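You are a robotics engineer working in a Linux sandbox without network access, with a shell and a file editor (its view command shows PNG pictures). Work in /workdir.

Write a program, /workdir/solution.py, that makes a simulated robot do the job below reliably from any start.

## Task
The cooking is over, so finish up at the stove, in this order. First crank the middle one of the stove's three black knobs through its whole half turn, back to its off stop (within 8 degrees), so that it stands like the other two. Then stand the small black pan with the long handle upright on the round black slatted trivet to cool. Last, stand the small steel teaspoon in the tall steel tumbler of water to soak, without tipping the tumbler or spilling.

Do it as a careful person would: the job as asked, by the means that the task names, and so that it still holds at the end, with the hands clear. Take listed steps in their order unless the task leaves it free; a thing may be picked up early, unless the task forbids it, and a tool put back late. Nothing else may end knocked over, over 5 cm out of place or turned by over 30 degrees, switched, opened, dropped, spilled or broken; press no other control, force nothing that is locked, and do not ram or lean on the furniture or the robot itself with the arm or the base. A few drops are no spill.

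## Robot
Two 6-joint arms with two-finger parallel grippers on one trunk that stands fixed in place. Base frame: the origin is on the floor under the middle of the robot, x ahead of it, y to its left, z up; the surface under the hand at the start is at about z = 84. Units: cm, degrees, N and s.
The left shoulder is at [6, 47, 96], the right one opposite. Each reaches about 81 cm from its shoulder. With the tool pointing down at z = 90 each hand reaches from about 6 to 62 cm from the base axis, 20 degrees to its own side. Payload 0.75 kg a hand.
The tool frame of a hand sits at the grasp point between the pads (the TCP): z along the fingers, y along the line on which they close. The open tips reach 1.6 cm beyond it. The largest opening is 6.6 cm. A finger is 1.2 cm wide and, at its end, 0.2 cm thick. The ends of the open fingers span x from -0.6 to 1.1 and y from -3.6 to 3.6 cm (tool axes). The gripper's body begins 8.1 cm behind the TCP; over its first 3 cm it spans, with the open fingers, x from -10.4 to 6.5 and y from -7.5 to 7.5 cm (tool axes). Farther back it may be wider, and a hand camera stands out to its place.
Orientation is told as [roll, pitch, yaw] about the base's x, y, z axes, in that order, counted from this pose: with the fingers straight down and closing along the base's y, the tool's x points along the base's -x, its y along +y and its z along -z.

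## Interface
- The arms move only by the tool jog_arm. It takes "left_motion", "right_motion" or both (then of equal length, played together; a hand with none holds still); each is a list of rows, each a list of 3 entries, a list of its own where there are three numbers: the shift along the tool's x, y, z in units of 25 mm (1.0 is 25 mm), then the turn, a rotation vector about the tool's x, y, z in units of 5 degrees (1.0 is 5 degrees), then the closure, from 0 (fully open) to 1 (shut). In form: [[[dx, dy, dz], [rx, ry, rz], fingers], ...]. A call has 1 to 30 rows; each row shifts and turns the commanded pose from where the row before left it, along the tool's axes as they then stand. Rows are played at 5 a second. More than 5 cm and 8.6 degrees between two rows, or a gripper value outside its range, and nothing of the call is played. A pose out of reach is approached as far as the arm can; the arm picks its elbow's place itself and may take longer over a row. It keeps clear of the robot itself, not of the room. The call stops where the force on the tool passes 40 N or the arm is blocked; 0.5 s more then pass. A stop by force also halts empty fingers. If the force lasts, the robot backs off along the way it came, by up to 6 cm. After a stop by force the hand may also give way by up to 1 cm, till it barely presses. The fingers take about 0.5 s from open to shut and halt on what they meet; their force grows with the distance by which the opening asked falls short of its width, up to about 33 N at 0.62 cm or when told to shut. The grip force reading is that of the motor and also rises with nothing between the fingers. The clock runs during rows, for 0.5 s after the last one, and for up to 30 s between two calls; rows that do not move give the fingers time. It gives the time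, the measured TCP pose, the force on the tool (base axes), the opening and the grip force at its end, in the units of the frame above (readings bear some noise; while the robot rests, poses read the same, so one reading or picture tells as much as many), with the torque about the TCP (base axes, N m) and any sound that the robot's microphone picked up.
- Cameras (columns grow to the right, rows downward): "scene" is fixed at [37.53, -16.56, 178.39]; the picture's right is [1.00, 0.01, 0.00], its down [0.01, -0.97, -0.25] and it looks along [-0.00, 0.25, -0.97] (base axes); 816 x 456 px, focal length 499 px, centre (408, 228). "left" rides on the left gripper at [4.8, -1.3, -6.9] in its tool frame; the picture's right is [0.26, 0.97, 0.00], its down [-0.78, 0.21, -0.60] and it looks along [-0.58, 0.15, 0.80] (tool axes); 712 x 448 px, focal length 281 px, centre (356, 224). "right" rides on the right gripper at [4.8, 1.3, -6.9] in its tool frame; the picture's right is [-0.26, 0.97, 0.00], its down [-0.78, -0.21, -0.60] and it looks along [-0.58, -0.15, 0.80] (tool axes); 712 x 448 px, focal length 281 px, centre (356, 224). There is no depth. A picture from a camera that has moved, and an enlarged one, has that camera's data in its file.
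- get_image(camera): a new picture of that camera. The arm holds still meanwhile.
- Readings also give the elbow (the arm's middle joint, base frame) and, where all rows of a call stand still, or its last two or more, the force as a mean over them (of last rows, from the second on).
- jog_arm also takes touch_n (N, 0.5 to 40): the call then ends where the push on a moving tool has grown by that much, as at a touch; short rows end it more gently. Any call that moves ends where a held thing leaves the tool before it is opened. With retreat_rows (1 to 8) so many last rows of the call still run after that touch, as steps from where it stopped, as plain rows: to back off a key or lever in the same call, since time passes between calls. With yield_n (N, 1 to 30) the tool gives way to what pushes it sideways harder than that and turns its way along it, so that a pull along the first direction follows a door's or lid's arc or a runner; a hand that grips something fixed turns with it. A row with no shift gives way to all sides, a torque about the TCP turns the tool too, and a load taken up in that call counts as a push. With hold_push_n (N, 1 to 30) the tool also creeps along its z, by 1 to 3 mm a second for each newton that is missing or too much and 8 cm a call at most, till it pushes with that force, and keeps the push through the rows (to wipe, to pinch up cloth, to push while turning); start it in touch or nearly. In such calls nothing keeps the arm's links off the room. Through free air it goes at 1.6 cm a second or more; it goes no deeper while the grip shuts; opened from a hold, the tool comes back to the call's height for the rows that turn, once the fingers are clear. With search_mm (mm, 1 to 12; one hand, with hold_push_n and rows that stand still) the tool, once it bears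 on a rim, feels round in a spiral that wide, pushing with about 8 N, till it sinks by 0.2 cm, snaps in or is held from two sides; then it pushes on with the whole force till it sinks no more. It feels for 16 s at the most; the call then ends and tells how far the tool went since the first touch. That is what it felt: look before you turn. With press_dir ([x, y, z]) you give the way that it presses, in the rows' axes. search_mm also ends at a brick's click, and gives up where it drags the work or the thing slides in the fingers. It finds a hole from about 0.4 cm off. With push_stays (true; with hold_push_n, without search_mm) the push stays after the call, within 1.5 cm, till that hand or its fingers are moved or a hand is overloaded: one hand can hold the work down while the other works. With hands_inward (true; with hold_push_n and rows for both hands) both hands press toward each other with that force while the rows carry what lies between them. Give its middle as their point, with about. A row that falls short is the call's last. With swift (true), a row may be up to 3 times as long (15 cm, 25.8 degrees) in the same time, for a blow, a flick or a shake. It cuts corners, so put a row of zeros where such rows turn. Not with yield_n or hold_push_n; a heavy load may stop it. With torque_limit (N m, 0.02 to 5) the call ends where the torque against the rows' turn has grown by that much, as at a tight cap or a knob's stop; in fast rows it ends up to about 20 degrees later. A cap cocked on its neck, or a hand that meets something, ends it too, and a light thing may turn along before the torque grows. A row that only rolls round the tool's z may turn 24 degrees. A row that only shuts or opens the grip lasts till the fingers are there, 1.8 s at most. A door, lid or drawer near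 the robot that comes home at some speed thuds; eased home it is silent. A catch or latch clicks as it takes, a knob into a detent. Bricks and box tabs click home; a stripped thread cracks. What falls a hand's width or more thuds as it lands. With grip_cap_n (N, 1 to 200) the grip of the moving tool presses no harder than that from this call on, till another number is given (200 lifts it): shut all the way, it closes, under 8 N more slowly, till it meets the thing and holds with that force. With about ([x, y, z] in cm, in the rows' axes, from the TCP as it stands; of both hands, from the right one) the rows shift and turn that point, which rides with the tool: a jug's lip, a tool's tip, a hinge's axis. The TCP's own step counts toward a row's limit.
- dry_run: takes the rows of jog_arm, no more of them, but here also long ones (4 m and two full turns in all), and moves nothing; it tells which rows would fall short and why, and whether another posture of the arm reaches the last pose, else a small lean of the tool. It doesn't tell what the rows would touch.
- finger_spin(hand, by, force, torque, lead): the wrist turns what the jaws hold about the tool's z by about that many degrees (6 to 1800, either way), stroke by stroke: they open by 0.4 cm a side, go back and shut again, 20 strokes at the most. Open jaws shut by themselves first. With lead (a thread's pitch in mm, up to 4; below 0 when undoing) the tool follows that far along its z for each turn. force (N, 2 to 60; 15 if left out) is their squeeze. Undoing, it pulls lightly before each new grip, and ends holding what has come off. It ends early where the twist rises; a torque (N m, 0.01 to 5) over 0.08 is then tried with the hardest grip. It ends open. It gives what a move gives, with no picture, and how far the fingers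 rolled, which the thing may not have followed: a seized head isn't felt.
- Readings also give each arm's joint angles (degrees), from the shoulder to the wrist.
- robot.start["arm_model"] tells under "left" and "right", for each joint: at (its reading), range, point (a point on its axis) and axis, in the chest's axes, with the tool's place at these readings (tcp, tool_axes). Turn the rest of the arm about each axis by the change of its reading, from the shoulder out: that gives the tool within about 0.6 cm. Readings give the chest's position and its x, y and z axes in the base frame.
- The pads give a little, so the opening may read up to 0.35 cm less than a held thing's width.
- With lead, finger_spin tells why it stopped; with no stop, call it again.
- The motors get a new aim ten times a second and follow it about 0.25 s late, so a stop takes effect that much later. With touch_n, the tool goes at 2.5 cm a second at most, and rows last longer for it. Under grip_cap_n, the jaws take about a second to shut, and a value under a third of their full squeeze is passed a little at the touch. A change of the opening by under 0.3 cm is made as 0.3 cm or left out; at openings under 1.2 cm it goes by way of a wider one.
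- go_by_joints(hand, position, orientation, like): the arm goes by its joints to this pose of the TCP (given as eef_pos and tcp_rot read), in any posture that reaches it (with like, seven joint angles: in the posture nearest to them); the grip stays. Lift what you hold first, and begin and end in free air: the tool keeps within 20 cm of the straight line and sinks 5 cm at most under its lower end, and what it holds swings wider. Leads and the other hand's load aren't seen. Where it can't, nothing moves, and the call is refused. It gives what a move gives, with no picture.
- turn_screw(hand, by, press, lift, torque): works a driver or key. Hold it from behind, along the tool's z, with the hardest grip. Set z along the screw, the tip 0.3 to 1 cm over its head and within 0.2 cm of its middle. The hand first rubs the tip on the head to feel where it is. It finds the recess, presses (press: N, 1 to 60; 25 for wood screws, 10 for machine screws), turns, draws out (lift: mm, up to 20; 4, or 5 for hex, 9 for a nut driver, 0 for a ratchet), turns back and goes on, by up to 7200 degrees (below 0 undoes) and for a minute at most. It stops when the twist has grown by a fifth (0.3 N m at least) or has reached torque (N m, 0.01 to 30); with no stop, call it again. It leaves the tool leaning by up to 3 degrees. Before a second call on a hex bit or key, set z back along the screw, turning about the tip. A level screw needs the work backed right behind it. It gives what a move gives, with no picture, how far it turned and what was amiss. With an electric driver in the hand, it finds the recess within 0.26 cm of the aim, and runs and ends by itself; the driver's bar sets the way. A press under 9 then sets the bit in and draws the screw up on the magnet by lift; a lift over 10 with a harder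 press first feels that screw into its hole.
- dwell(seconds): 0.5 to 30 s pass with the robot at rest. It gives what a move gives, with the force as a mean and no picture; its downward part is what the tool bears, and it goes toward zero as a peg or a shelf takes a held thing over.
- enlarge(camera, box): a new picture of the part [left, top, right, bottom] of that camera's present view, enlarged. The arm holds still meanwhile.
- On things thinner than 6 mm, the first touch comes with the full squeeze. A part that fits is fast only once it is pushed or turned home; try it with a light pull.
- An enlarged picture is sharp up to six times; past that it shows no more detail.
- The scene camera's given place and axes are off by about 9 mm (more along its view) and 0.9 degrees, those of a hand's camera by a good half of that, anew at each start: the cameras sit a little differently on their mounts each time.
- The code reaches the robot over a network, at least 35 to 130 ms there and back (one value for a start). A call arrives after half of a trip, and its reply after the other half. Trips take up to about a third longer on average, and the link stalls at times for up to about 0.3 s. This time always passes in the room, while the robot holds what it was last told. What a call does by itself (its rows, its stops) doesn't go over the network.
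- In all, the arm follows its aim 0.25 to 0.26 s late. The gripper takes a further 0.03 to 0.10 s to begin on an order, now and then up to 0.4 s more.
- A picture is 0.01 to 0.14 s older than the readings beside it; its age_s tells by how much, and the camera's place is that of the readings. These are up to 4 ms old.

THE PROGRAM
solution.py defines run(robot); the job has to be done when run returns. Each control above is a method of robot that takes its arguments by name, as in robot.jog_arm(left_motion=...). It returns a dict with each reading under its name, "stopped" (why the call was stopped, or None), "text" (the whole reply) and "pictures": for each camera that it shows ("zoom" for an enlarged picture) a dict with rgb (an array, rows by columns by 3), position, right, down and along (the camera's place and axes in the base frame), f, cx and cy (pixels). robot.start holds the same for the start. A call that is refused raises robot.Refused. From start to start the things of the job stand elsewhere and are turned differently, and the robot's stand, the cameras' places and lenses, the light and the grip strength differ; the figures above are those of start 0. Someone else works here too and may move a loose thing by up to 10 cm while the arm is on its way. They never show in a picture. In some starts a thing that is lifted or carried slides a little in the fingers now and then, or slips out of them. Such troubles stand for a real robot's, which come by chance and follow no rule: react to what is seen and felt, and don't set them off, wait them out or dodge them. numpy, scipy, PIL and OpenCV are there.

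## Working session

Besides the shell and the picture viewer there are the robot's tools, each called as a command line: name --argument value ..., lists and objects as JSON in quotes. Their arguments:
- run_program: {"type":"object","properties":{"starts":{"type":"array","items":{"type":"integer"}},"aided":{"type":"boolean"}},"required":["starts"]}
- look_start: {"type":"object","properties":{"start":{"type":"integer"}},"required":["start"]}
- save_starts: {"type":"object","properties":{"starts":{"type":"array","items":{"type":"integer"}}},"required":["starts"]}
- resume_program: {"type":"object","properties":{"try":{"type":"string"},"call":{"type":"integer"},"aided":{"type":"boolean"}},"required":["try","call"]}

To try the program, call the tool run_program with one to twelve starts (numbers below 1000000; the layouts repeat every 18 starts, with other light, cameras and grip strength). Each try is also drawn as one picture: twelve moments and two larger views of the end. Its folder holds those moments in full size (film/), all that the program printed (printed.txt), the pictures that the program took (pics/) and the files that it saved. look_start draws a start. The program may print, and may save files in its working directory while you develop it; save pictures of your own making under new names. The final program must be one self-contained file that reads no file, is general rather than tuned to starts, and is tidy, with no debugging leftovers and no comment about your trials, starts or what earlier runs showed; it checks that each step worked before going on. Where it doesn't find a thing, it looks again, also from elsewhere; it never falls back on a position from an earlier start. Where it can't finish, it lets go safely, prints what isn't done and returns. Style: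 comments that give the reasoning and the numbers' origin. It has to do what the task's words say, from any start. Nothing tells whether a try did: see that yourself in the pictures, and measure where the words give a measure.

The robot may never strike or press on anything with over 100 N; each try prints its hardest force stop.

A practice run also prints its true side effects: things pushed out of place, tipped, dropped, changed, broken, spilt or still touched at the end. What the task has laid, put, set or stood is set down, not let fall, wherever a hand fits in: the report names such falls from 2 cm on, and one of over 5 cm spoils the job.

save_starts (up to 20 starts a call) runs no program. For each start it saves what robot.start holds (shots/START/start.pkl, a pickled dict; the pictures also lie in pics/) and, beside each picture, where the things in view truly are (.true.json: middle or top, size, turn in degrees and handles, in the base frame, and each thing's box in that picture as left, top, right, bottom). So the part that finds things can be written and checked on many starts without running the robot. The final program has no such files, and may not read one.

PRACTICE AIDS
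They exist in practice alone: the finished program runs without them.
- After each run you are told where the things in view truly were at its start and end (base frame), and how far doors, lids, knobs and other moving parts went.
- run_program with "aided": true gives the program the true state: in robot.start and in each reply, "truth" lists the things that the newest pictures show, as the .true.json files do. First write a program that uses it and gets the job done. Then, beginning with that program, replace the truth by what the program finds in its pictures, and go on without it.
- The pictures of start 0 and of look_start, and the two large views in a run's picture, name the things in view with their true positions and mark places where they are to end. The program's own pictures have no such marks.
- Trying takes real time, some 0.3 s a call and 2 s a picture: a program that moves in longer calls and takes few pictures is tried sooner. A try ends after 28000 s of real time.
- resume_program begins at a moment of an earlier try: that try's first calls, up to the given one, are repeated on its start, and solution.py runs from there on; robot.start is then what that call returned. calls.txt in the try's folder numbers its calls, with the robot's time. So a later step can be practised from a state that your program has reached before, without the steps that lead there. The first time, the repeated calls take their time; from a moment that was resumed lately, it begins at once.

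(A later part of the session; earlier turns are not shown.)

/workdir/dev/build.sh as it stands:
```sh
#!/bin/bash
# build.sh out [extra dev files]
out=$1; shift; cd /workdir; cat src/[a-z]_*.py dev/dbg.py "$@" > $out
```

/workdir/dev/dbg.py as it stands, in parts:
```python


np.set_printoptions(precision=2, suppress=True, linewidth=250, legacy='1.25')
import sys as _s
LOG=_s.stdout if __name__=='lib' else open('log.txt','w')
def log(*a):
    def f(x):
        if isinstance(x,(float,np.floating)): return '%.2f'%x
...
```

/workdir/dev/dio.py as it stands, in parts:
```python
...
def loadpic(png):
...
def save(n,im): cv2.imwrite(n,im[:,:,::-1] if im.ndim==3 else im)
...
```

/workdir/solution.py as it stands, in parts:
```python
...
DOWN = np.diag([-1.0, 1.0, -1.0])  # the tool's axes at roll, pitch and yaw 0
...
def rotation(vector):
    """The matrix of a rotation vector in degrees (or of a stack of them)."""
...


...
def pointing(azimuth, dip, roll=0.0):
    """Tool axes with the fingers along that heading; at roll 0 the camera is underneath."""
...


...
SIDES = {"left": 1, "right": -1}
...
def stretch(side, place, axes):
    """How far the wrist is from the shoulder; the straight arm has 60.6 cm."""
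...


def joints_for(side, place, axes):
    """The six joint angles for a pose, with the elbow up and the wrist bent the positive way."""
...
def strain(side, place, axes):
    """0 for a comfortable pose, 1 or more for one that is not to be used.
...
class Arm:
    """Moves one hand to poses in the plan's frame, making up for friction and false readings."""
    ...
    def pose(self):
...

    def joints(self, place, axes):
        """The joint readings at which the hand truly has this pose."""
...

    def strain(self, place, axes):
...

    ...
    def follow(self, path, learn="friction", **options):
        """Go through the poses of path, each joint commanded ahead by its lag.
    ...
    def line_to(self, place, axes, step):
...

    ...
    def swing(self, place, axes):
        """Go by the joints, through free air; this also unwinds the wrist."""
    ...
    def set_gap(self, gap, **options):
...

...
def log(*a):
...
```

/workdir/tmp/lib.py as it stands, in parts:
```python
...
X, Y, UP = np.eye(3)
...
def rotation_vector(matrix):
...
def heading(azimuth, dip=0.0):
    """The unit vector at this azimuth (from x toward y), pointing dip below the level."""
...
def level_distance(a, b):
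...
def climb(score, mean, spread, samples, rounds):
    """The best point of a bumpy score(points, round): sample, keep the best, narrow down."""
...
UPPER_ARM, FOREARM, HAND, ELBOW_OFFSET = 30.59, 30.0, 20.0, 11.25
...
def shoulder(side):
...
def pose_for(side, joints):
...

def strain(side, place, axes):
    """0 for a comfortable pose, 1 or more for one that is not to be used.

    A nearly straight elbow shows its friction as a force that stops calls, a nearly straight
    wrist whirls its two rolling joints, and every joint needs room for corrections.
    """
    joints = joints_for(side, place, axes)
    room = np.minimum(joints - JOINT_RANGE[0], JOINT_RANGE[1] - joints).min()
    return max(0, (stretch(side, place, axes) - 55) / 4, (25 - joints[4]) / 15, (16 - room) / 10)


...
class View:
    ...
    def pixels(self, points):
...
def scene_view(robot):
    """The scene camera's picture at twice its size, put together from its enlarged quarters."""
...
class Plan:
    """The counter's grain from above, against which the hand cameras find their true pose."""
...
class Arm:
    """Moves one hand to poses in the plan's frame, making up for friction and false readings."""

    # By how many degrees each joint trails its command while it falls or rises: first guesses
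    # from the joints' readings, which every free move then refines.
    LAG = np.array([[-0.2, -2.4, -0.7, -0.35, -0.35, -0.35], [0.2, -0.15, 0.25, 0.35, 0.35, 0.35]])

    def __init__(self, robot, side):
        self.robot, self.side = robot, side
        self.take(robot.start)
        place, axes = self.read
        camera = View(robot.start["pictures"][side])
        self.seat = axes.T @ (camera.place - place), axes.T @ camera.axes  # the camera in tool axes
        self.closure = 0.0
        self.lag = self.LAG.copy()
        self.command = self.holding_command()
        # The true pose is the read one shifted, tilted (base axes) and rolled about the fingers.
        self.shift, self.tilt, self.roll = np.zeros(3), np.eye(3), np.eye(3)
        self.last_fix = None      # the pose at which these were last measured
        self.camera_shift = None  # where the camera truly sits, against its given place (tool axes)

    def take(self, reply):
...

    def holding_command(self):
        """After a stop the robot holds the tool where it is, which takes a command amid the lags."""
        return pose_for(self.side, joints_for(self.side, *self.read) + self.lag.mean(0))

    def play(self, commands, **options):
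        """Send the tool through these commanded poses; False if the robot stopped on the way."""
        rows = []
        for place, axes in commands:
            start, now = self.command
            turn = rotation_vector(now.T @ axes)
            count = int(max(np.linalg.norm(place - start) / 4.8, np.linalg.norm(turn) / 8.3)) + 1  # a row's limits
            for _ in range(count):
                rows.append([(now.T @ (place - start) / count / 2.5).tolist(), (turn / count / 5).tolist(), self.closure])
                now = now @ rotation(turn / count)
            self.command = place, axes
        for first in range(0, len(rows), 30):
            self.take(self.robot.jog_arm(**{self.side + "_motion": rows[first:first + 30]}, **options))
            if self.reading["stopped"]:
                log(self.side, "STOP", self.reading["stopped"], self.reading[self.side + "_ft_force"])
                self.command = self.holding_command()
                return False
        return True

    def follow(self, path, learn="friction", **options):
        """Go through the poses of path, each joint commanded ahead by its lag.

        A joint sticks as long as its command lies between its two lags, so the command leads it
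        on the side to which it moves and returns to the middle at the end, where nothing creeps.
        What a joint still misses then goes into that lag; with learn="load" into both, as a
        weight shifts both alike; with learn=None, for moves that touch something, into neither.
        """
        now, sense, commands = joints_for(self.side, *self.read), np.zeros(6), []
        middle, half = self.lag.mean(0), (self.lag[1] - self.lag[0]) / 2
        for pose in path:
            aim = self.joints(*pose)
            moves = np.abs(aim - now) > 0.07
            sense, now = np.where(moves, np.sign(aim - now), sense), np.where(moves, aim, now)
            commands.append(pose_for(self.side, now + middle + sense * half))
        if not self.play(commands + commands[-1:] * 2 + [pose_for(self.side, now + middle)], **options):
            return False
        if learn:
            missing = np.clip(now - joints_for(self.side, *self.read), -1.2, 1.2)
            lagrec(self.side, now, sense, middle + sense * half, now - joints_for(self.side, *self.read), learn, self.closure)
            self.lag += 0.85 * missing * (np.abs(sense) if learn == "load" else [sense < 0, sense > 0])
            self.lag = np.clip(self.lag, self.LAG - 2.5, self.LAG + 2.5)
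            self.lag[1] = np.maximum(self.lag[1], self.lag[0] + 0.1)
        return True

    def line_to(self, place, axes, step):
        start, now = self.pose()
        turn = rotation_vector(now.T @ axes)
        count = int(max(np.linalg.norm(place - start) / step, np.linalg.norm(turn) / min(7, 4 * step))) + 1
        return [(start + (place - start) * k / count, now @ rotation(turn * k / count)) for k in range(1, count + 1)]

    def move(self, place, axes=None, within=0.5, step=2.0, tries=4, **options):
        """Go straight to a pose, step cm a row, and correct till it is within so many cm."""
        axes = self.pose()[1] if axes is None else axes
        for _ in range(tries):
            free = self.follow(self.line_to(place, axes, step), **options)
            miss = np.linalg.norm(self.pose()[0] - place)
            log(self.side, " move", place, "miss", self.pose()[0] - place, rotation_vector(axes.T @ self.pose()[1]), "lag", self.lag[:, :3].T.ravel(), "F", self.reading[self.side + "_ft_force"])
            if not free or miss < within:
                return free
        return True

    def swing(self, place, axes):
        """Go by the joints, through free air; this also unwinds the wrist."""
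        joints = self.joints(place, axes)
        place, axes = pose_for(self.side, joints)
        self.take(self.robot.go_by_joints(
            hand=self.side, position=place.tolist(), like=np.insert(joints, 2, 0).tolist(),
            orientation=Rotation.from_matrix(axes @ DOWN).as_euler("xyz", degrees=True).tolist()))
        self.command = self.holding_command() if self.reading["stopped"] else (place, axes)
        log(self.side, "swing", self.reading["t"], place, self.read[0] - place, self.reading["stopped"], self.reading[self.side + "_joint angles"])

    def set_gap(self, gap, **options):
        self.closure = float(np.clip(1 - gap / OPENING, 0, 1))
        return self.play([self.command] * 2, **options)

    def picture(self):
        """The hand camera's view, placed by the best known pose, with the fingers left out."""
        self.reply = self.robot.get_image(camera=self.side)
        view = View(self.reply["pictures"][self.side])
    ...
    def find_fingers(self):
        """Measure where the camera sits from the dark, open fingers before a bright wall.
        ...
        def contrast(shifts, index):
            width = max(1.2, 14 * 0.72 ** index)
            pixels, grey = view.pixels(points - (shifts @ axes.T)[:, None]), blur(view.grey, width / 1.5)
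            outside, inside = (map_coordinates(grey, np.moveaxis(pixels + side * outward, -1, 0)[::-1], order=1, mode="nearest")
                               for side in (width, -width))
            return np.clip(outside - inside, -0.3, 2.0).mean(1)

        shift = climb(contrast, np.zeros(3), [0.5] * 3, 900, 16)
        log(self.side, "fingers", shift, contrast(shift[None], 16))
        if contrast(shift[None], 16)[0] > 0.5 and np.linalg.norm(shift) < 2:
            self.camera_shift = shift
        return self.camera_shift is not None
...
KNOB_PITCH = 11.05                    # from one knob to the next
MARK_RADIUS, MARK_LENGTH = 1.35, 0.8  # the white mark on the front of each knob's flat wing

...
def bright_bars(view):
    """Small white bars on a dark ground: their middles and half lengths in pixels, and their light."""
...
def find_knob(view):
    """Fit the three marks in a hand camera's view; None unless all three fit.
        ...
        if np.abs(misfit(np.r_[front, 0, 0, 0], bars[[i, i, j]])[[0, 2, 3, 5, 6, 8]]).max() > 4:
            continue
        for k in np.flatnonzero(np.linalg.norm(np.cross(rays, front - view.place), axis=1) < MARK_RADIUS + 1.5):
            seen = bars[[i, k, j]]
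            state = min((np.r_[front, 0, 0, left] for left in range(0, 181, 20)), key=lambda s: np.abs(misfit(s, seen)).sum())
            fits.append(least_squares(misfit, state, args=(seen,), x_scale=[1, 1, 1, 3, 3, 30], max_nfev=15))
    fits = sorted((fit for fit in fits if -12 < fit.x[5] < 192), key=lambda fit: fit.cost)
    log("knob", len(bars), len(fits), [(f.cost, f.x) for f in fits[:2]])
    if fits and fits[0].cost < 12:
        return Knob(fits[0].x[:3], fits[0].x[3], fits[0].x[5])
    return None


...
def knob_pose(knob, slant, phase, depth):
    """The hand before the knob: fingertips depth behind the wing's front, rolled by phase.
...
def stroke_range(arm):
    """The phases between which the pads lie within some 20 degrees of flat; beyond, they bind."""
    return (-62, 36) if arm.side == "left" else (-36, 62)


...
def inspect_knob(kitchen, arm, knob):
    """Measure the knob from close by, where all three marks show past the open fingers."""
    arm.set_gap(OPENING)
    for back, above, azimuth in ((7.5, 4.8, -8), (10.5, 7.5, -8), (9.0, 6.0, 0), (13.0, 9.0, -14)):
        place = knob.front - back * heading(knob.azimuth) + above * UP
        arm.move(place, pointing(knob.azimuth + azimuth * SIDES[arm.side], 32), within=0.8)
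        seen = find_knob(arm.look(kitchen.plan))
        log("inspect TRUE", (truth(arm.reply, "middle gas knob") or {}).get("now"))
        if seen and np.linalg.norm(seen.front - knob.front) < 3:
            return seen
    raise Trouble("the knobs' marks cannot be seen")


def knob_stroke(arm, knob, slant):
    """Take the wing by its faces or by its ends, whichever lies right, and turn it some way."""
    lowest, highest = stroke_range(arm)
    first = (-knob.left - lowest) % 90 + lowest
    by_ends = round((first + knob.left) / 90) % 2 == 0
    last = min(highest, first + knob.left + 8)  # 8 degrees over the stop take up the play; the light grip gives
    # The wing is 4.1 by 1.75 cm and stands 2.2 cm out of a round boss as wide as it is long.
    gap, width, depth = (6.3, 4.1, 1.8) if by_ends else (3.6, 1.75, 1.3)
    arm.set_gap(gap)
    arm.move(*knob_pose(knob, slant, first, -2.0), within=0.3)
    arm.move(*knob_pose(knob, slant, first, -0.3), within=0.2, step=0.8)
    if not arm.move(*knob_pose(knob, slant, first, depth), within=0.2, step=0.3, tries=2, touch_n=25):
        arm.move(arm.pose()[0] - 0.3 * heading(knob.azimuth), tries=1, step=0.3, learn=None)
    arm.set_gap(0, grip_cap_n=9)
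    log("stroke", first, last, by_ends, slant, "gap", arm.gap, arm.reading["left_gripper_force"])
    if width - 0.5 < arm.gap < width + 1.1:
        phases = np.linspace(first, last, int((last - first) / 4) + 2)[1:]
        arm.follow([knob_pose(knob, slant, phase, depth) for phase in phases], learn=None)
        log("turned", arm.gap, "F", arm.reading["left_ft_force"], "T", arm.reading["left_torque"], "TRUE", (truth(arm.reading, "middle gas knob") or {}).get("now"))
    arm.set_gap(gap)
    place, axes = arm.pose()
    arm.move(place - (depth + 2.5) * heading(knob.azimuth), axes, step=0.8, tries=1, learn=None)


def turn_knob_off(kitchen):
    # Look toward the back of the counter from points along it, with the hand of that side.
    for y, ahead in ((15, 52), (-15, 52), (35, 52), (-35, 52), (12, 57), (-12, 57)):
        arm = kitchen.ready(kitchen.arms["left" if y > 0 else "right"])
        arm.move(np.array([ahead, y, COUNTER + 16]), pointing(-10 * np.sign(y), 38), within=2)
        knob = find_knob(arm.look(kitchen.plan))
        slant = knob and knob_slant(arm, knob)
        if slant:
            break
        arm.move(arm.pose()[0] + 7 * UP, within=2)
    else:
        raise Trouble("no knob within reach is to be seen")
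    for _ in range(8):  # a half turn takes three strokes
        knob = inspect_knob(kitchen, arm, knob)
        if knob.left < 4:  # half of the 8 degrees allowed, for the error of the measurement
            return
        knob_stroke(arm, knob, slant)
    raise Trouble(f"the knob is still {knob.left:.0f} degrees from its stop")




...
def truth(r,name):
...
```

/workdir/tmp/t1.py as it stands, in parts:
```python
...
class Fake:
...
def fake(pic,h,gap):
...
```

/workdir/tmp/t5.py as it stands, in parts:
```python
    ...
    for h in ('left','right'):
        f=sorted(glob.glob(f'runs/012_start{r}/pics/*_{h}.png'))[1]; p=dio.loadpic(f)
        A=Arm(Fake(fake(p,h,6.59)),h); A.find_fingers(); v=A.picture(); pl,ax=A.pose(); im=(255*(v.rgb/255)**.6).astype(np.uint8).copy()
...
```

```bash
cd /workdir
cat > dev/x3.py <<'E'
def run(robot):
    import json
    arms = {h: Arm(robot, h) for h in SIDES}
    for a in arms.values():
        a.lag = np.array([[-.17, -2.8, -.88, -.3, -.25, -.33], [.17, -.3, .05, .3, .25, .28]]); a.swing(np.array([16, 20 * SIDES[a.side], 108.]), DOWN)
    rnd = np.random.default_rng(1); out = open('lag2.txt', 'w')
    def go(n, a, P, B, step):
        h = a.side; q0 = joints_for(h, *a.read); path = a.line_to(P, B, step); qs = np.array([q0] + [a.joints(*p) for p in path])
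        ok = a.follow(path, learn=None); aim = qs[-1]; q = joints_for(h, *a.read); s = np.sign(qs[-1] - qs[-2]) * (np.abs(qs[-1] - qs[max(0,len(qs)-3)]) > .4)
        lag = np.where(s < 0, a.lag[0], a.lag[1]) + aim - q
        print(json.dumps([n, h, ok, aim.tolist(), s.tolist(), lag.tolist(), (a.pose()[0] - P).tolist()]), file=out, flush=True)
    a = arms['left']; a.swing(np.array([48, 20, 106.]), pointing(-12, 12))
    for rep in range(3):
        go(0, a, np.array([54, 17, 104.]), pointing(-10, 38), 2); go(0, a, np.array([62, 13, 101.]), pointing(-8, 32), 2)
        ph = [0, -55, 25][rep]
        go(0, a, np.array([66, 13, 97.]), pointing(-10, 27, ph), 2); go(0, a, np.array([68, 13, 97.]), pointing(-10, 27, ph), .4)
        a.set_gap(0, grip_cap_n=9); go(0, a, np.array([68, 13, 97.]), pointing(-10, 27, 36), 2); a.set_gap(6)
        go(0, a, np.array([64, 13, 97.]), pointing(-10, 27, 36), .8)
    poses = [('left', [20, 25, 100], DOWN), ('left', [32, 30, 100], DOWN), ('left', [45, 20, 106], pointing(-12, 12, 0)@rotation(-25*Y)), ('right', [40, -20, 108], DOWN), ('right', [42, -25, 108], pointing(40, 50))]
    for n, (h, p, A) in enumerate(poses):
        a = arms[h]; p = np.array(p, float)
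        if h == 'right' and poses[n-1][0] == 'left': arms['left'].swing(np.array([16, 20, 108.]), DOWN)
        log(n, 'strain', a.strain(p, A), stretch(h, p, A))
        if a.strain(p, A) > .9: continue
        a.swing(p, A)
        for k in range(10):
            go(n + 1, a, p + rnd.uniform(-2.5, 2.5, 3), rotation(rnd.uniform(-2, 2, 3)) @ A, [2.0, 0.6][k % 2])
E
dev/build.sh solution.py dev/x3.py
```

```text
(no output)
```

run_program --starts '[5]'

```text
start 5: the program crashed; ended at 109 s after 50 calls; force stops 0; side effects: none; picture: runs/014_start5/film.png
truly, at the start (base frame, cm): middle gas knob middle [72.7, 12.4, 88.9], turned to 180.0 degrees (shut 0.0, open 180.0); small black tempering pan middle [42.0, -1.7, 87.3], turned -90.0 degrees; trivet top [38.0, 28.0, 85.8], turned -90.0 degrees; teaspoon middle [55.0, -5.0, 84.7], turned -90.0 degrees; tumbler top [44.0, -17.0, 84.4], turned -90.0 degrees; trivet middle [38.0, 28.0, 84.9], turned -90.0 degrees; steel tumbler middle [44.0, -17.0, 89.2], turned -90.0 degrees; lighter plunger middle [60.1, -3.6, 85.0], slid to -0.0 (shut 0.0, open 1.4); kitchen scale middle [40.0, -42.0, 84.9], turned -86.0 degrees; pot tongs handle middle [66.0, 40.9, 85.3], turned to -6.0 degrees (shut -6.0, open 35.0); steel pot tongs middle [63.6, 42.2, 85.6], turned 151.0 degrees; left gas knob middle [72.7, 23.3, 88.9], turned to -0.0 degrees (shut 0.0, open 180.0); kitchen scale tare button middle [31.8, -48.1, 85.9], slid to -0.0 (shut 0.0, open 0.2)
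truly, at the end (base frame, cm): middle gas knob middle [72.7, 12.4, 88.9], turned to 180.0 degrees (shut 0.0, open 180.0); small black tempering pan middle [42.0, -1.7, 87.3], turned -90.0 degrees; trivet top [38.0, 28.0, 85.8], turned -90.0 degrees; teaspoon middle [55.0, -5.0, 84.7], turned -90.0 degrees; tumbler top [44.0, -17.0, 84.4], turned -90.0 degrees; trivet middle [38.0, 28.0, 84.9], turned -90.0 degrees; top drawer middle [48.8, 33.5, 72.3], slid to 0.0 (shut 0.0, open 47.5); steel tumbler middle [44.0, -17.0, 89.2], turned -90.0 degrees; pot tongs handle middle [66.0, 40.9, 85.3], turned to -6.0 degrees (shut -6.0, open 35.0); steel pot tongs middle [63.6, 42.2, 85.6], turned 151.0 degrees; kitchen scale tare button middle [31.8, -48.1, 85.9], slid to -0.0 (shut 0.0, open 0.2); kitchen scale middle [40.0, -42.0, 84.9], turned -86.0 degrees; left gas knob middle [72.7, 23.3, 88.9], turned to -0.0 degrees (shut 0.0, open 180.0); second drawer middle [48.8, 33.5, 59.2], slid to 0.0 (shut 0.0, open 47.5); lighter plunger middle [60.1, -3.6, 85.0], slid to -0.0 (shut 0.0, open 1.4); steel almond bowl middle [56.5, 63.5, 86.0], turned -90.0 degrees
truly, parts that move: middle gas knob turns from 0 (shut) to 180 (open) degrees: 180 at the start, 180 to 180 on the way, 180 at the end; lighter plunger slides from 0 (shut) to 14 (open) mm: -0 at the start, -0 to -0 on the way, -0 at the end; pot tongs handle turns from -6 (shut) to 35 (open) degrees: -6 at the start, -6 to -6 on the way, -6 at the end; left gas knob turns from 0 (shut) to 180 (open) degrees: -0 at the start, -0 to -0 on the way, -0 at the end; kitchen scale tare button slides from 0 (shut) to 2 (open) mm: -0 at the start, -0 to -0 on the way, -0 at the end; right gas knob turns from 0 (shut) to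 180 (open) degrees: -0 at the start, -0 to -0 on the way, -0 at the end; top drawer slides from 0 (shut) to 475 (open) mm: 0 at the start, 0 to 0 on the way, 0 at the end; second drawer slides from 0 (shut) to 475 (open) mm: 0 at the start, 0 to 0 on the way, 0 at the end
Traceback (most recent call last):
  File "solution.py", line 687, in run
    a.swing(p, A)
    ~~~~~~~^^^^^^
  File "solution.py", line 401, in swing
    self.take(self.robot.go_by_joints(
              ~~~~~~~~~~~~~~~~~~~~~~~^
Refused: it found no way there; nothing moved
```

```bash
cd /workdir; grep -h -E "strain|STOP" runs/014_start*/log.txt | cut -c1-150; python3 - <<'E'
import sys,glob,json; sys.path[:0]=['dev','tmp']
from lib import *
R=[json.loads(l) for l in open('runs/014_start5/lag2.txt')]
for x in R:
    if x[0]==0: print(np.array(x[4]).astype(int),np.array(x[5]),np.array(x[6]))
for n in range(1,6):
    r=[x for x in R if x[0]==n]
    if not r: continue
    q=np.array(r[0][3]); s=np.array([x[4] for x in r]); lag=np.array([x[5] for x in r]); p,A=pose_for(r[0][1],q)
    print(n,q,'u %.2f h %.2f'%(np.sin(np.radians(q[1]+11.25)),A[:,2]@rotation(-SIDES[r[0][1]]*q[0]*UP)@X),' | '.join(' '.join('%.2f±%.2f'%(lag[s[:,j]==g,j].mean(),lag[s[:,j]==g,j].std()) for g in (-1,1)) for j in range(3)))
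E
```

```text
0 strain 0 35.44
1 strain 0 39.26
2 strain 0.68 30.89
[-1  1 -1  1  1 -1] [-0.01  0.15 -1.51  0.25  0.21 -0.26] [-0.14  0.32 -0.04]
[ 0  1 -1 -1  0  1] [ 0.25 -0.25 -0.75 -0.67 -0.11  0.5 ] [0.02 0.14 0.05]
[-1  1 -1 -1 -1  1] [-0.29 -0.21 -1.11 -0.55 -0.16  0.4 ] [-0.15 -0.12 -0.09]
[-1  1 -1  1  0 -1] [-0.14 -0.38 -0.75 -0.87  0.1   0.93] [-0.04  0.   -0.17]
[ 0  0  0  0  0 -1] [ 0.05 -0.29 -0.21 -0.09  0.21  0.08] [-0.16 -0.09 -0.24]
[ 1 -1  1 -1  0  1] [ 0.11 -2.82 -0.12 -0.1   0.4   0.06] [-0.07 -0.07 -0.12]
[ 1 -1  1  1  1  1] [-0.03 -2.56  0.35  0.26 -0.2  -0.09] [-0.09 -0.08  0.39]
[-1  1 -1 -1  0  1] [-0.25 -0.33 -0.7  -0.38  0.29  0.15] [-0.01 -0.13  0.09]
[-1  1 -1 -1 -1  1] [-0.15 -0.41 -0.5  -1.24 -0.32  1.07] [ 0.04 -0.06  0.04]
[-1  1 -1  1  0 -1] [-0.1  -0.49 -0.34 -1.02 -0.09  0.71] [ 0.07  0.03 -0.02]
[ 0  0  0  0  0 -1] [ 0.15 -0.37  0.14  0.73  0.07 -0.58] [0.04 0.04 0.02]
[ 1 -1  1 -1  0  1] [ 0.07 -3.09  0.42 -0.81  0.17  0.94] [ 0.01 -0.16 -0.13]
[ 1 -1  1  1  1  1] [-0.07 -2.31  0.29  0.09 -0.16  0.17] [-0.17 -0.1   0.57]
[-1  1 -1 -1  0  1] [-0.36 -0.01 -1.14 -0.62  0.12  0.35] [-0.23 -0.1   0.06]
[-1  1 -1 -1 -1 -1] [-0.18 -0.54 -0.49 -0.82 -0.53  0.32] [ 0.06 -0.01 -0.08]
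[-1  1 -1  1  0 -1] [-0.3  -0.43 -0.6   0.14  0.03 -0.44] [-0.02 -0.12  0.02]
[ 0  0  1 -1 -1 -1] [-0.02 -0.44  0.6  -0.69 -0.51  0.24] [-0.01 -0.23  0.19]
[ 1 -1  1 -1  0  1] [-0.06 -3.09  0.08 -0.66  0.14  0.3 ] [-0.15 -0.21 -0.37]
1 [ 55.9  -19.31 124.93  -1.69  75.44  56.03] u -0.14 h -0.02 -0.17±0.27 0.21±0.22 | -1.47±0.14 0.05±0.15 | -0.76±0.16 0.15±0.04
2 [ 37.97  -6.19 107.24   0.12  80.55  37.08] u 0.09 h -0.03 -0.21±0.21 0.13±0.08 | -1.52±0.11 0.08±0.15 | -0.82±0.18 -0.13±0.13
```

```bash
cd /workdir; cat > dev/replay.py <<'E'
"""views of a run, posed as in its log"""
import sys,glob,re,os; sys.path[:0]=['dev','tmp']
import lib; from lib import *; import dio; from t1 import Fake,fake
def nums(s): return np.array([float(x) for x in re.findall(r'-?\d+\.?\d*',s)])
def looks(run):
    """(file, side, view, following lines)"""
    L=open(run+'/log.txt').read().split('\n'); out=[]
    files={h:sorted(glob.glob(run+f'/pics/*_{h}.png'))[1:] for h in SIDES}; cs={}
    for i,l in enumerate(L):
        w=l.split()
        if len(w)>1 and w[1] in('fingers','look'):
            h=w[0]; f=files[h].pop(0)
            if w[1]=='fingers': cs[h]=nums(l)[:3]; continue
            n=nums(l[l.index('shift'):]); A=Arm(Fake(fake(dio.loadpic(f),h,6.59)),h)
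            A.shift,A.tilt,A.roll,A.camera_shift=n[:3],rotation(n[3:6]),rotation(n[6]*UP),cs.get(h)
            out.append((f,h,A.picture(),L[i+1:i+3],A))
    return out
E
cat > tmp/kt.py <<'E'
import sys; sys.path[:0]=['dev','tmp']
from replay import *
lib.log=lambda *a:None
data=[]
for run in sorted(glob.glob('runs/012_*')):
    for f,h,v,nx,A in looks(run):
        if nx[1].startswith('inspect TRUE') and 'None' not in nx[1]: data.append((run[-2:],v,float(nx[1].split()[-1])))
last=None; D=[]
for d in data:
    if last is None or d[0]!=last[0] or abs(d[2]-last[2])>4: D.append(d); last=d
print(np.array([d[2] for d in D]).round().astype(int))
for R in (1.35,1.27,1.2):
    lib.MARK_RADIUS=R; ks=[lib.find_knob(v) for r,v,t in D]
    print(R,np.array([k.left-t if k else 99 for k,(r,v,t) in zip(ks,D)]).round().astype(int)); print(np.array([k.azimuth if k else 99 for k in ks]).round(1))
E
python3 tmp/kt.py
```

```text
[180 158 145  74  67  39  12   0 180 150 143  61   0 180 147  61   4 180 145 136 102 106 112 180 180 180 156 145  64  14   0 180 148 129  90]
1.35 [  0   2   4 -10  -9  -4  -1   0   0   3   4  -7   0   0   3  -7   0   0   4   5  12 -48 -82   0   0   0   3   4  -8  -1   0   0   3   6  16]
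[ 1.2  1.3  1.3 -1.6 -1.4 -0.9 -0.9 -0.6  0.8  0.8  1.1 -1.4 -1.1 -0.2 -0.2 -2.4 -2.1 -0.   0.   0.1  0.9  2.1 -0.9  0.4  1.   0.5  0.6  0.8 -2.1 -1.7 -1.5  0.4  0.5  0.7  1.8]
1.27 [  0   1   2  -3  -3  -1   0   0   0   1   2  -2   0   0   1  -2   0   0   2   2   5 -43 -80   0   0   0   1   2  -3  -1   0   0   1   3   6]
[-0.   0.   0.  -0.9 -1.  -0.7 -0.9 -0.6 -0.4 -0.5 -0.1 -1.  -1.1 -1.3 -1.3 -2.1 -2.1 -1.2 -1.2 -1.1 -0.8  2.6 -0.8 -0.7 -0.1 -0.8 -0.7 -0.6 -1.7 -1.7 -1.5 -0.8 -0.8 -0.7 -0.5]
1.2 [  0   0   0   5   3   1   0   0   0  -1   0   3   0   0  -1   3   0   0   0  -1   0 -38 -78   0   0   0   0   0   2   0   0   0  -1   0   4]
[-1.1 -1.  -1.1 -0.2 -0.4 -0.6 -0.8 -0.6 -1.5 -1.6 -1.3 -0.6 -1.1 -2.3 -2.4 -1.7 -2.1 -2.3 -2.3 -2.3 -2.1  3.  -0.7 -1.7 -1.1 -1.9 -1.8 -1.7 -1.2 -1.6 -1.5 -1.9 -2.  -2.  -1.4]
```

```bash
cd /workdir; cat > tmp/kt2.py <<'E'
import sys; sys.path[:0]=['dev','tmp']
from replay import *
ims=[]
for f,h,v,nx,A in looks('runs/012_start14'):
    if nx[1].startswith('inspect TRUE') and 100<float(nx[1].split()[-1])<115:
        im=v.rgb.astype(np.uint8).copy(); c=v.pixels(np.array([73.6,17.1,88.9])).astype(int)
        crop=cv2.resize(im[c[1]-50:c[1]+40,c[0]-60:c[0]+60],None,fx=3,fy=3,interpolation=cv2.INTER_CUBIC)
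        for b in bright_bars(v):
            p=((b[:2]-(c-[60,50])+.5)*3); cv2.line(crop,tuple((p-3*b[2:4]).astype(int)),tuple((p+3*b[2:4]).astype(int)),(255,0,0),1)
        ims.append(crop)
dio.save('tmp/o.png',np.hstack(ims))
E
python3 tmp/kt2.py
```

```text
(no output)
```

View /workdir/tmp/o.png

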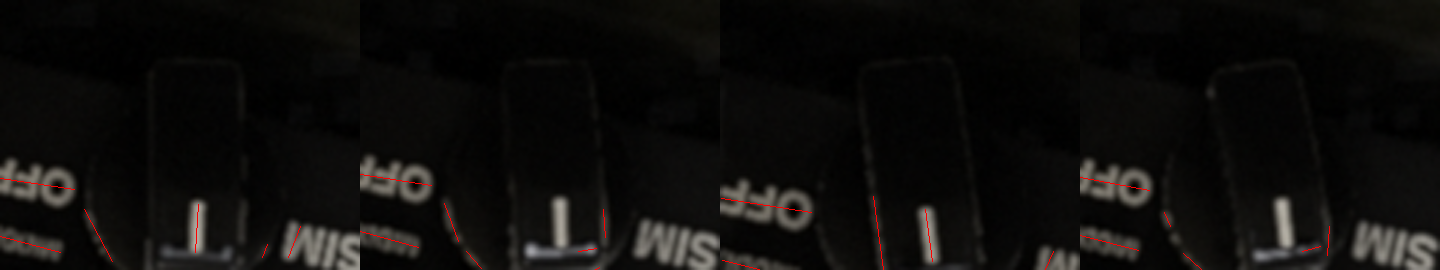

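```bash
cd /workdir; python3 - <<'E'
import re
p='src/d_arm.py'; s=open(p).read()
a=s.index("    # By how many degrees each joint trails"); b=s.index("    def __init__(self, robot, side):")
s=s[:a]+s[b:]
s=s.replace("""        self.lag = self.LAG.copy()
        self.command = self.holding_command()
""","""        self.sag = np.zeros(6)  # what the joints miss beyond their lags: under a load, or after a stop
        self.command = self.command_for(joints_for(side, *self.read))
""")
a=s.index("    def holding_command(self):"); b=s.index("    def play(self")
s=s[:a]+'''    def command_for(self, joints, sense=0):
        """The pose to command for these joint angles; sense is 1 for a joint on the rise, -1 for
        one that falls, and 0 for one that is to stay."""
        falling, rising = lags(self.side, joints) + self.sag
        return pose_for(self.side, joints + (rising + falling) / 2 + sense * (rising - falling) / 2)

'''+s[b:]
s=s.replace("""                self.command = self.holding_command()
                return False""","""                self.command = self.command_for(joints_for(self.side, *self.read))  # the robot now holds it there
                return False""")
a=s.index("    def follow(self"); b=s.index("    def line_to(self")
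s=s[:a]+'''    def follow(self, path, free=True, **options):
        """Go through the poses of path, each joint commanded ahead by its lag.

        A joint sticks as long as its command lies between its two lags, so the command leads it
        on the side to which it moves and returns to the middle at the end, where nothing creeps.
        Where the way was free, what a joint still misses is made up for in later moves.
        """
        now, sense, commands = joints_for(self.side, *self.read), np.zeros(6), []
        for pose in path:
            aim = self.joints(*pose)
            moves = np.abs(aim - now) > 0.07
            sense, now = np.where(moves, np.sign(aim - now), sense), np.where(moves, aim, now)
            commands.append(self.command_for(now, sense))
        if not self.play(commands + commands[-1:] * 2 + [self.command_for(now)], **options):
            return False
        if free:
            missing = np.clip(now - joints_for(self.side, *self.read), -2, 2)
            self.sag = np.clip(self.sag + 0.6 * np.abs(sense) * missing, -5, 5)
        return True

'''+s[b:]
s=s.replace("""            free = self.follow(self.line_to(place, axes, step), **options)
""","""            arrived = self.follow(self.line_to(place, axes, step), **options)
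""").replace("""            if not free or miss < within:
                return free""","""            if not arrived or miss < within:
                return arrived""").replace('''"lag", self.lag[:, :3].T.ravel(),''','''"sag", self.sag,''')
a=s.index("    def swing(self"); b=s.index("    def set_gap(self")
s=s[:a]+'''    def swing(self, place, axes):
        """Go by the joints, through free air; this also unwinds the wrist."""
        joints = self.joints(place, axes)
        self.sag = np.zeros(6)
        command = self.command_for(joints)
        try:
            self.take(self.robot.go_by_joints(
                hand=self.side, position=command[0].tolist(), like=np.insert(joints, 2, 0).tolist(),
                orientation=Rotation.from_matrix(command[1] @ DOWN).as_euler("xyz", degrees=True).tolist()))
        except self.robot.Refused:
            log(self.side, "REFUSED swing", place)
            self.move(place, axes, within=2)
            return
        self.command = self.command_for(joints_for(self.side, *self.read)) if self.reading["stopped"] else command
        log(self.side, "swing", self.reading["t"], place, self.pose()[0] - place, self.reading["stopped"], self.reading[self.side + "_joint angles"])

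'''+s[b:]
s=s.replace('''            return np.clip(outside - inside, -0.3, 2.0).mean(1)

        shift = climb(contrast, np.zeros(3), [0.5] * 3, 900, 16)
        log(self.side, "fingers", shift, contrast(shift[None], 16))
        if contrast(shift[None], 16)[0] > 0.5 and np.linalg.norm(shift) < 2:
''','''            return np.clip(outside - inside, -0.3, 1.2).reshape(len(shifts), 2, -1).mean(2).min(1)  # the fainter finger

        shift = climb(contrast, np.zeros(3), [0.6] * 3, 1500, 16)
        log(self.side, "fingers", shift, contrast(shift[None], 16))
        if contrast(shift[None], 16)[0] > 0.5 and np.linalg.norm(shift) < 2.5:
''')
open(p,'w').write(s)

p='src/b_kin.py'; s=open(p).read()
s=s.replace('''def strain(side''','''def lags(side, joints):
    """By how many degrees each joint trails its command while it falls, and while it rises.

    Read off the joint angles after moves either way. The shoulder's sag and friction grow with
    the lever of the arm's weight, for which the middle of the hand stands here.
    """
    place, axes = pose_for(side, joints)
    lever = level_distance(place - HAND / 2 * axes[:, 2], shoulder(side))
    return np.array([[-0.17, -0.25 - 0.045 * lever, -0.8, -0.3, -0.25, -0.33],
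                     [0.17, 0.4 - 0.012 * lever, 0.08, 0.3, 0.25, 0.28]])


def strain(side''')
open(p,'w').write(s)

p='src/e_knobfind.py'; s=open(p).read()
s=s.replace("= 1.35, 0.8","= 1.24, 0.8").replace("fits[0].cost < 12","fits[0].cost < 6")
open(p,'w').write(s)

p='src/h_knob.py'; s=open(p).read()
s=s.replace("(-62, 36) if arm.side == \"left\" else (-36, 62)","(-65, 38) if arm.side == \"left\" else (-38, 65)")
a=s.index("    last = min(highest"); b=s.index("def turn_knob_off")
s=s[:a]+'''    last = min(highest, first + knob.left + 12)  # 12 degrees over the stop take up the play; the light grip gives
    # The wing is 4.1 by 1.75 cm and stands 2.2 cm out of a round boss as wide as it is long.
    gap, width, depth = (6.3, 4.1, 1.7) if by_ends else (4.0, 1.75, 1.3)
    arm.set_gap(gap)
    arm.move(*knob_pose(knob, slant, first, -2.5), within=0.4)
    arm.move(*knob_pose(knob, slant, first, -0.4), within=0.3, step=0.8)
    arm.move(*knob_pose(knob, slant, first, depth), step=0.4, tries=1, free=False)
    arm.set_gap(0, grip_cap_n=9)
    log("stroke", first, last, by_ends, slant, "gap", arm.gap, arm.reading["left_gripper_force"])
    if width - 0.5 < arm.gap < width + 1.1:
        for _ in range(3):  # only the wrist rolls, so that the stiff joints do not strain against the knob
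            place, axes = arm.pose()
            roll = rotation_vector(axes.T @ knob_pose(knob, slant, last, depth)[1]) * UP
            if arm.move(place, axes @ rotation(roll), step=1, tries=1, free=False):
                break
        log("turned", arm.gap, "F", arm.reading["left_ft_force"], "T", arm.reading["left_torque"], "TRUE", (truth(arm.reading, "middle gas knob") or {}).get("now"))
    arm.set_gap(gap)
    arm.move(arm.pose()[0] - (depth + 2.5) * heading(knob.azimuth), step=0.8, tries=1, free=False)


'''+s[b:]
s=s.replace("range(8):  # a half turn","range(10):  # a half turn").replace("if knob.left < 4:  # half of the 8 degrees allowed, for the error of the measurement","if knob.left < 3:  # well within the 8 degrees allowed")
s=s.replace("np.linalg.norm(seen.front - knob.front) < 3","np.linalg.norm(seen.front - knob.front) < 2")
open(p,'w').write(s)
E
cat > dev/x2.py <<'E'


class Kitchen:
    def __init__(s, robot):
        s.robot = robot; s.arms = {h: Arm(robot, h) for h in SIDES}
        for a in s.arms.values(): s.park(a)
        s.plan = Plan(scene_view(robot))
    def park(s, a): a.swing(np.array([16, 20 * SIDES[a.side], 108.]), DOWN)
    def ready(s, a):
        a.set_gap(6.6)
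        for dip in (12, 4, 20):
            if a.camera_shift is None: a.swing(np.array([48, 20 * SIDES[a.side], 106.]), pointing(0, dip)); a.find_fingers()
        return a
def run(robot):
    K = Kitchen(robot); L, R = K.arms['left'], K.arms['right']
    try: turn_knob_off(K)
    except Trouble as e: print('TROUBLE', e)
    L.move(L.pose()[0] + [-6, 0, 10], within=3); K.park(L); K.ready(R); K.park(R)
E
dev/build.sh tmp/lib.py; dev/build.sh solution.py dev/x2.py; cd tmp; python3 -c "
from lib import *
for dip in (4,12,20):
  for az in (0,-12,10): print(dip,az,joints_for('left',np.array([48,20,106.]),pointing(az,dip)))
"
```

```text
4 0 [  50.76    8.63  116.76 -111.77   56.3   130.62]
4 -12 [  45.46    4.16  122.93 -129.05   45.1   141.62]
4 10 [  53.73   13.26  109.97 -101.6    65.95  124.77]
12 0 [  50.27    6.14  113.93 -100.05   49.82  119.41]
12 -12 [  45.09    1.59  119.89 -115.15   36.15  127.89]
12 10 [ 53.21  10.87 107.33 -91.65  60.87 115.77]
20 0 [ 49.32   4.63 110.17 -85.7   45.61 105.56]
20 -12 [ 44.36   0.18 115.8  -94.58  30.3  107.53]
20 10 [ 52.18   9.29 103.89 -80.31  57.47 105.34]
```

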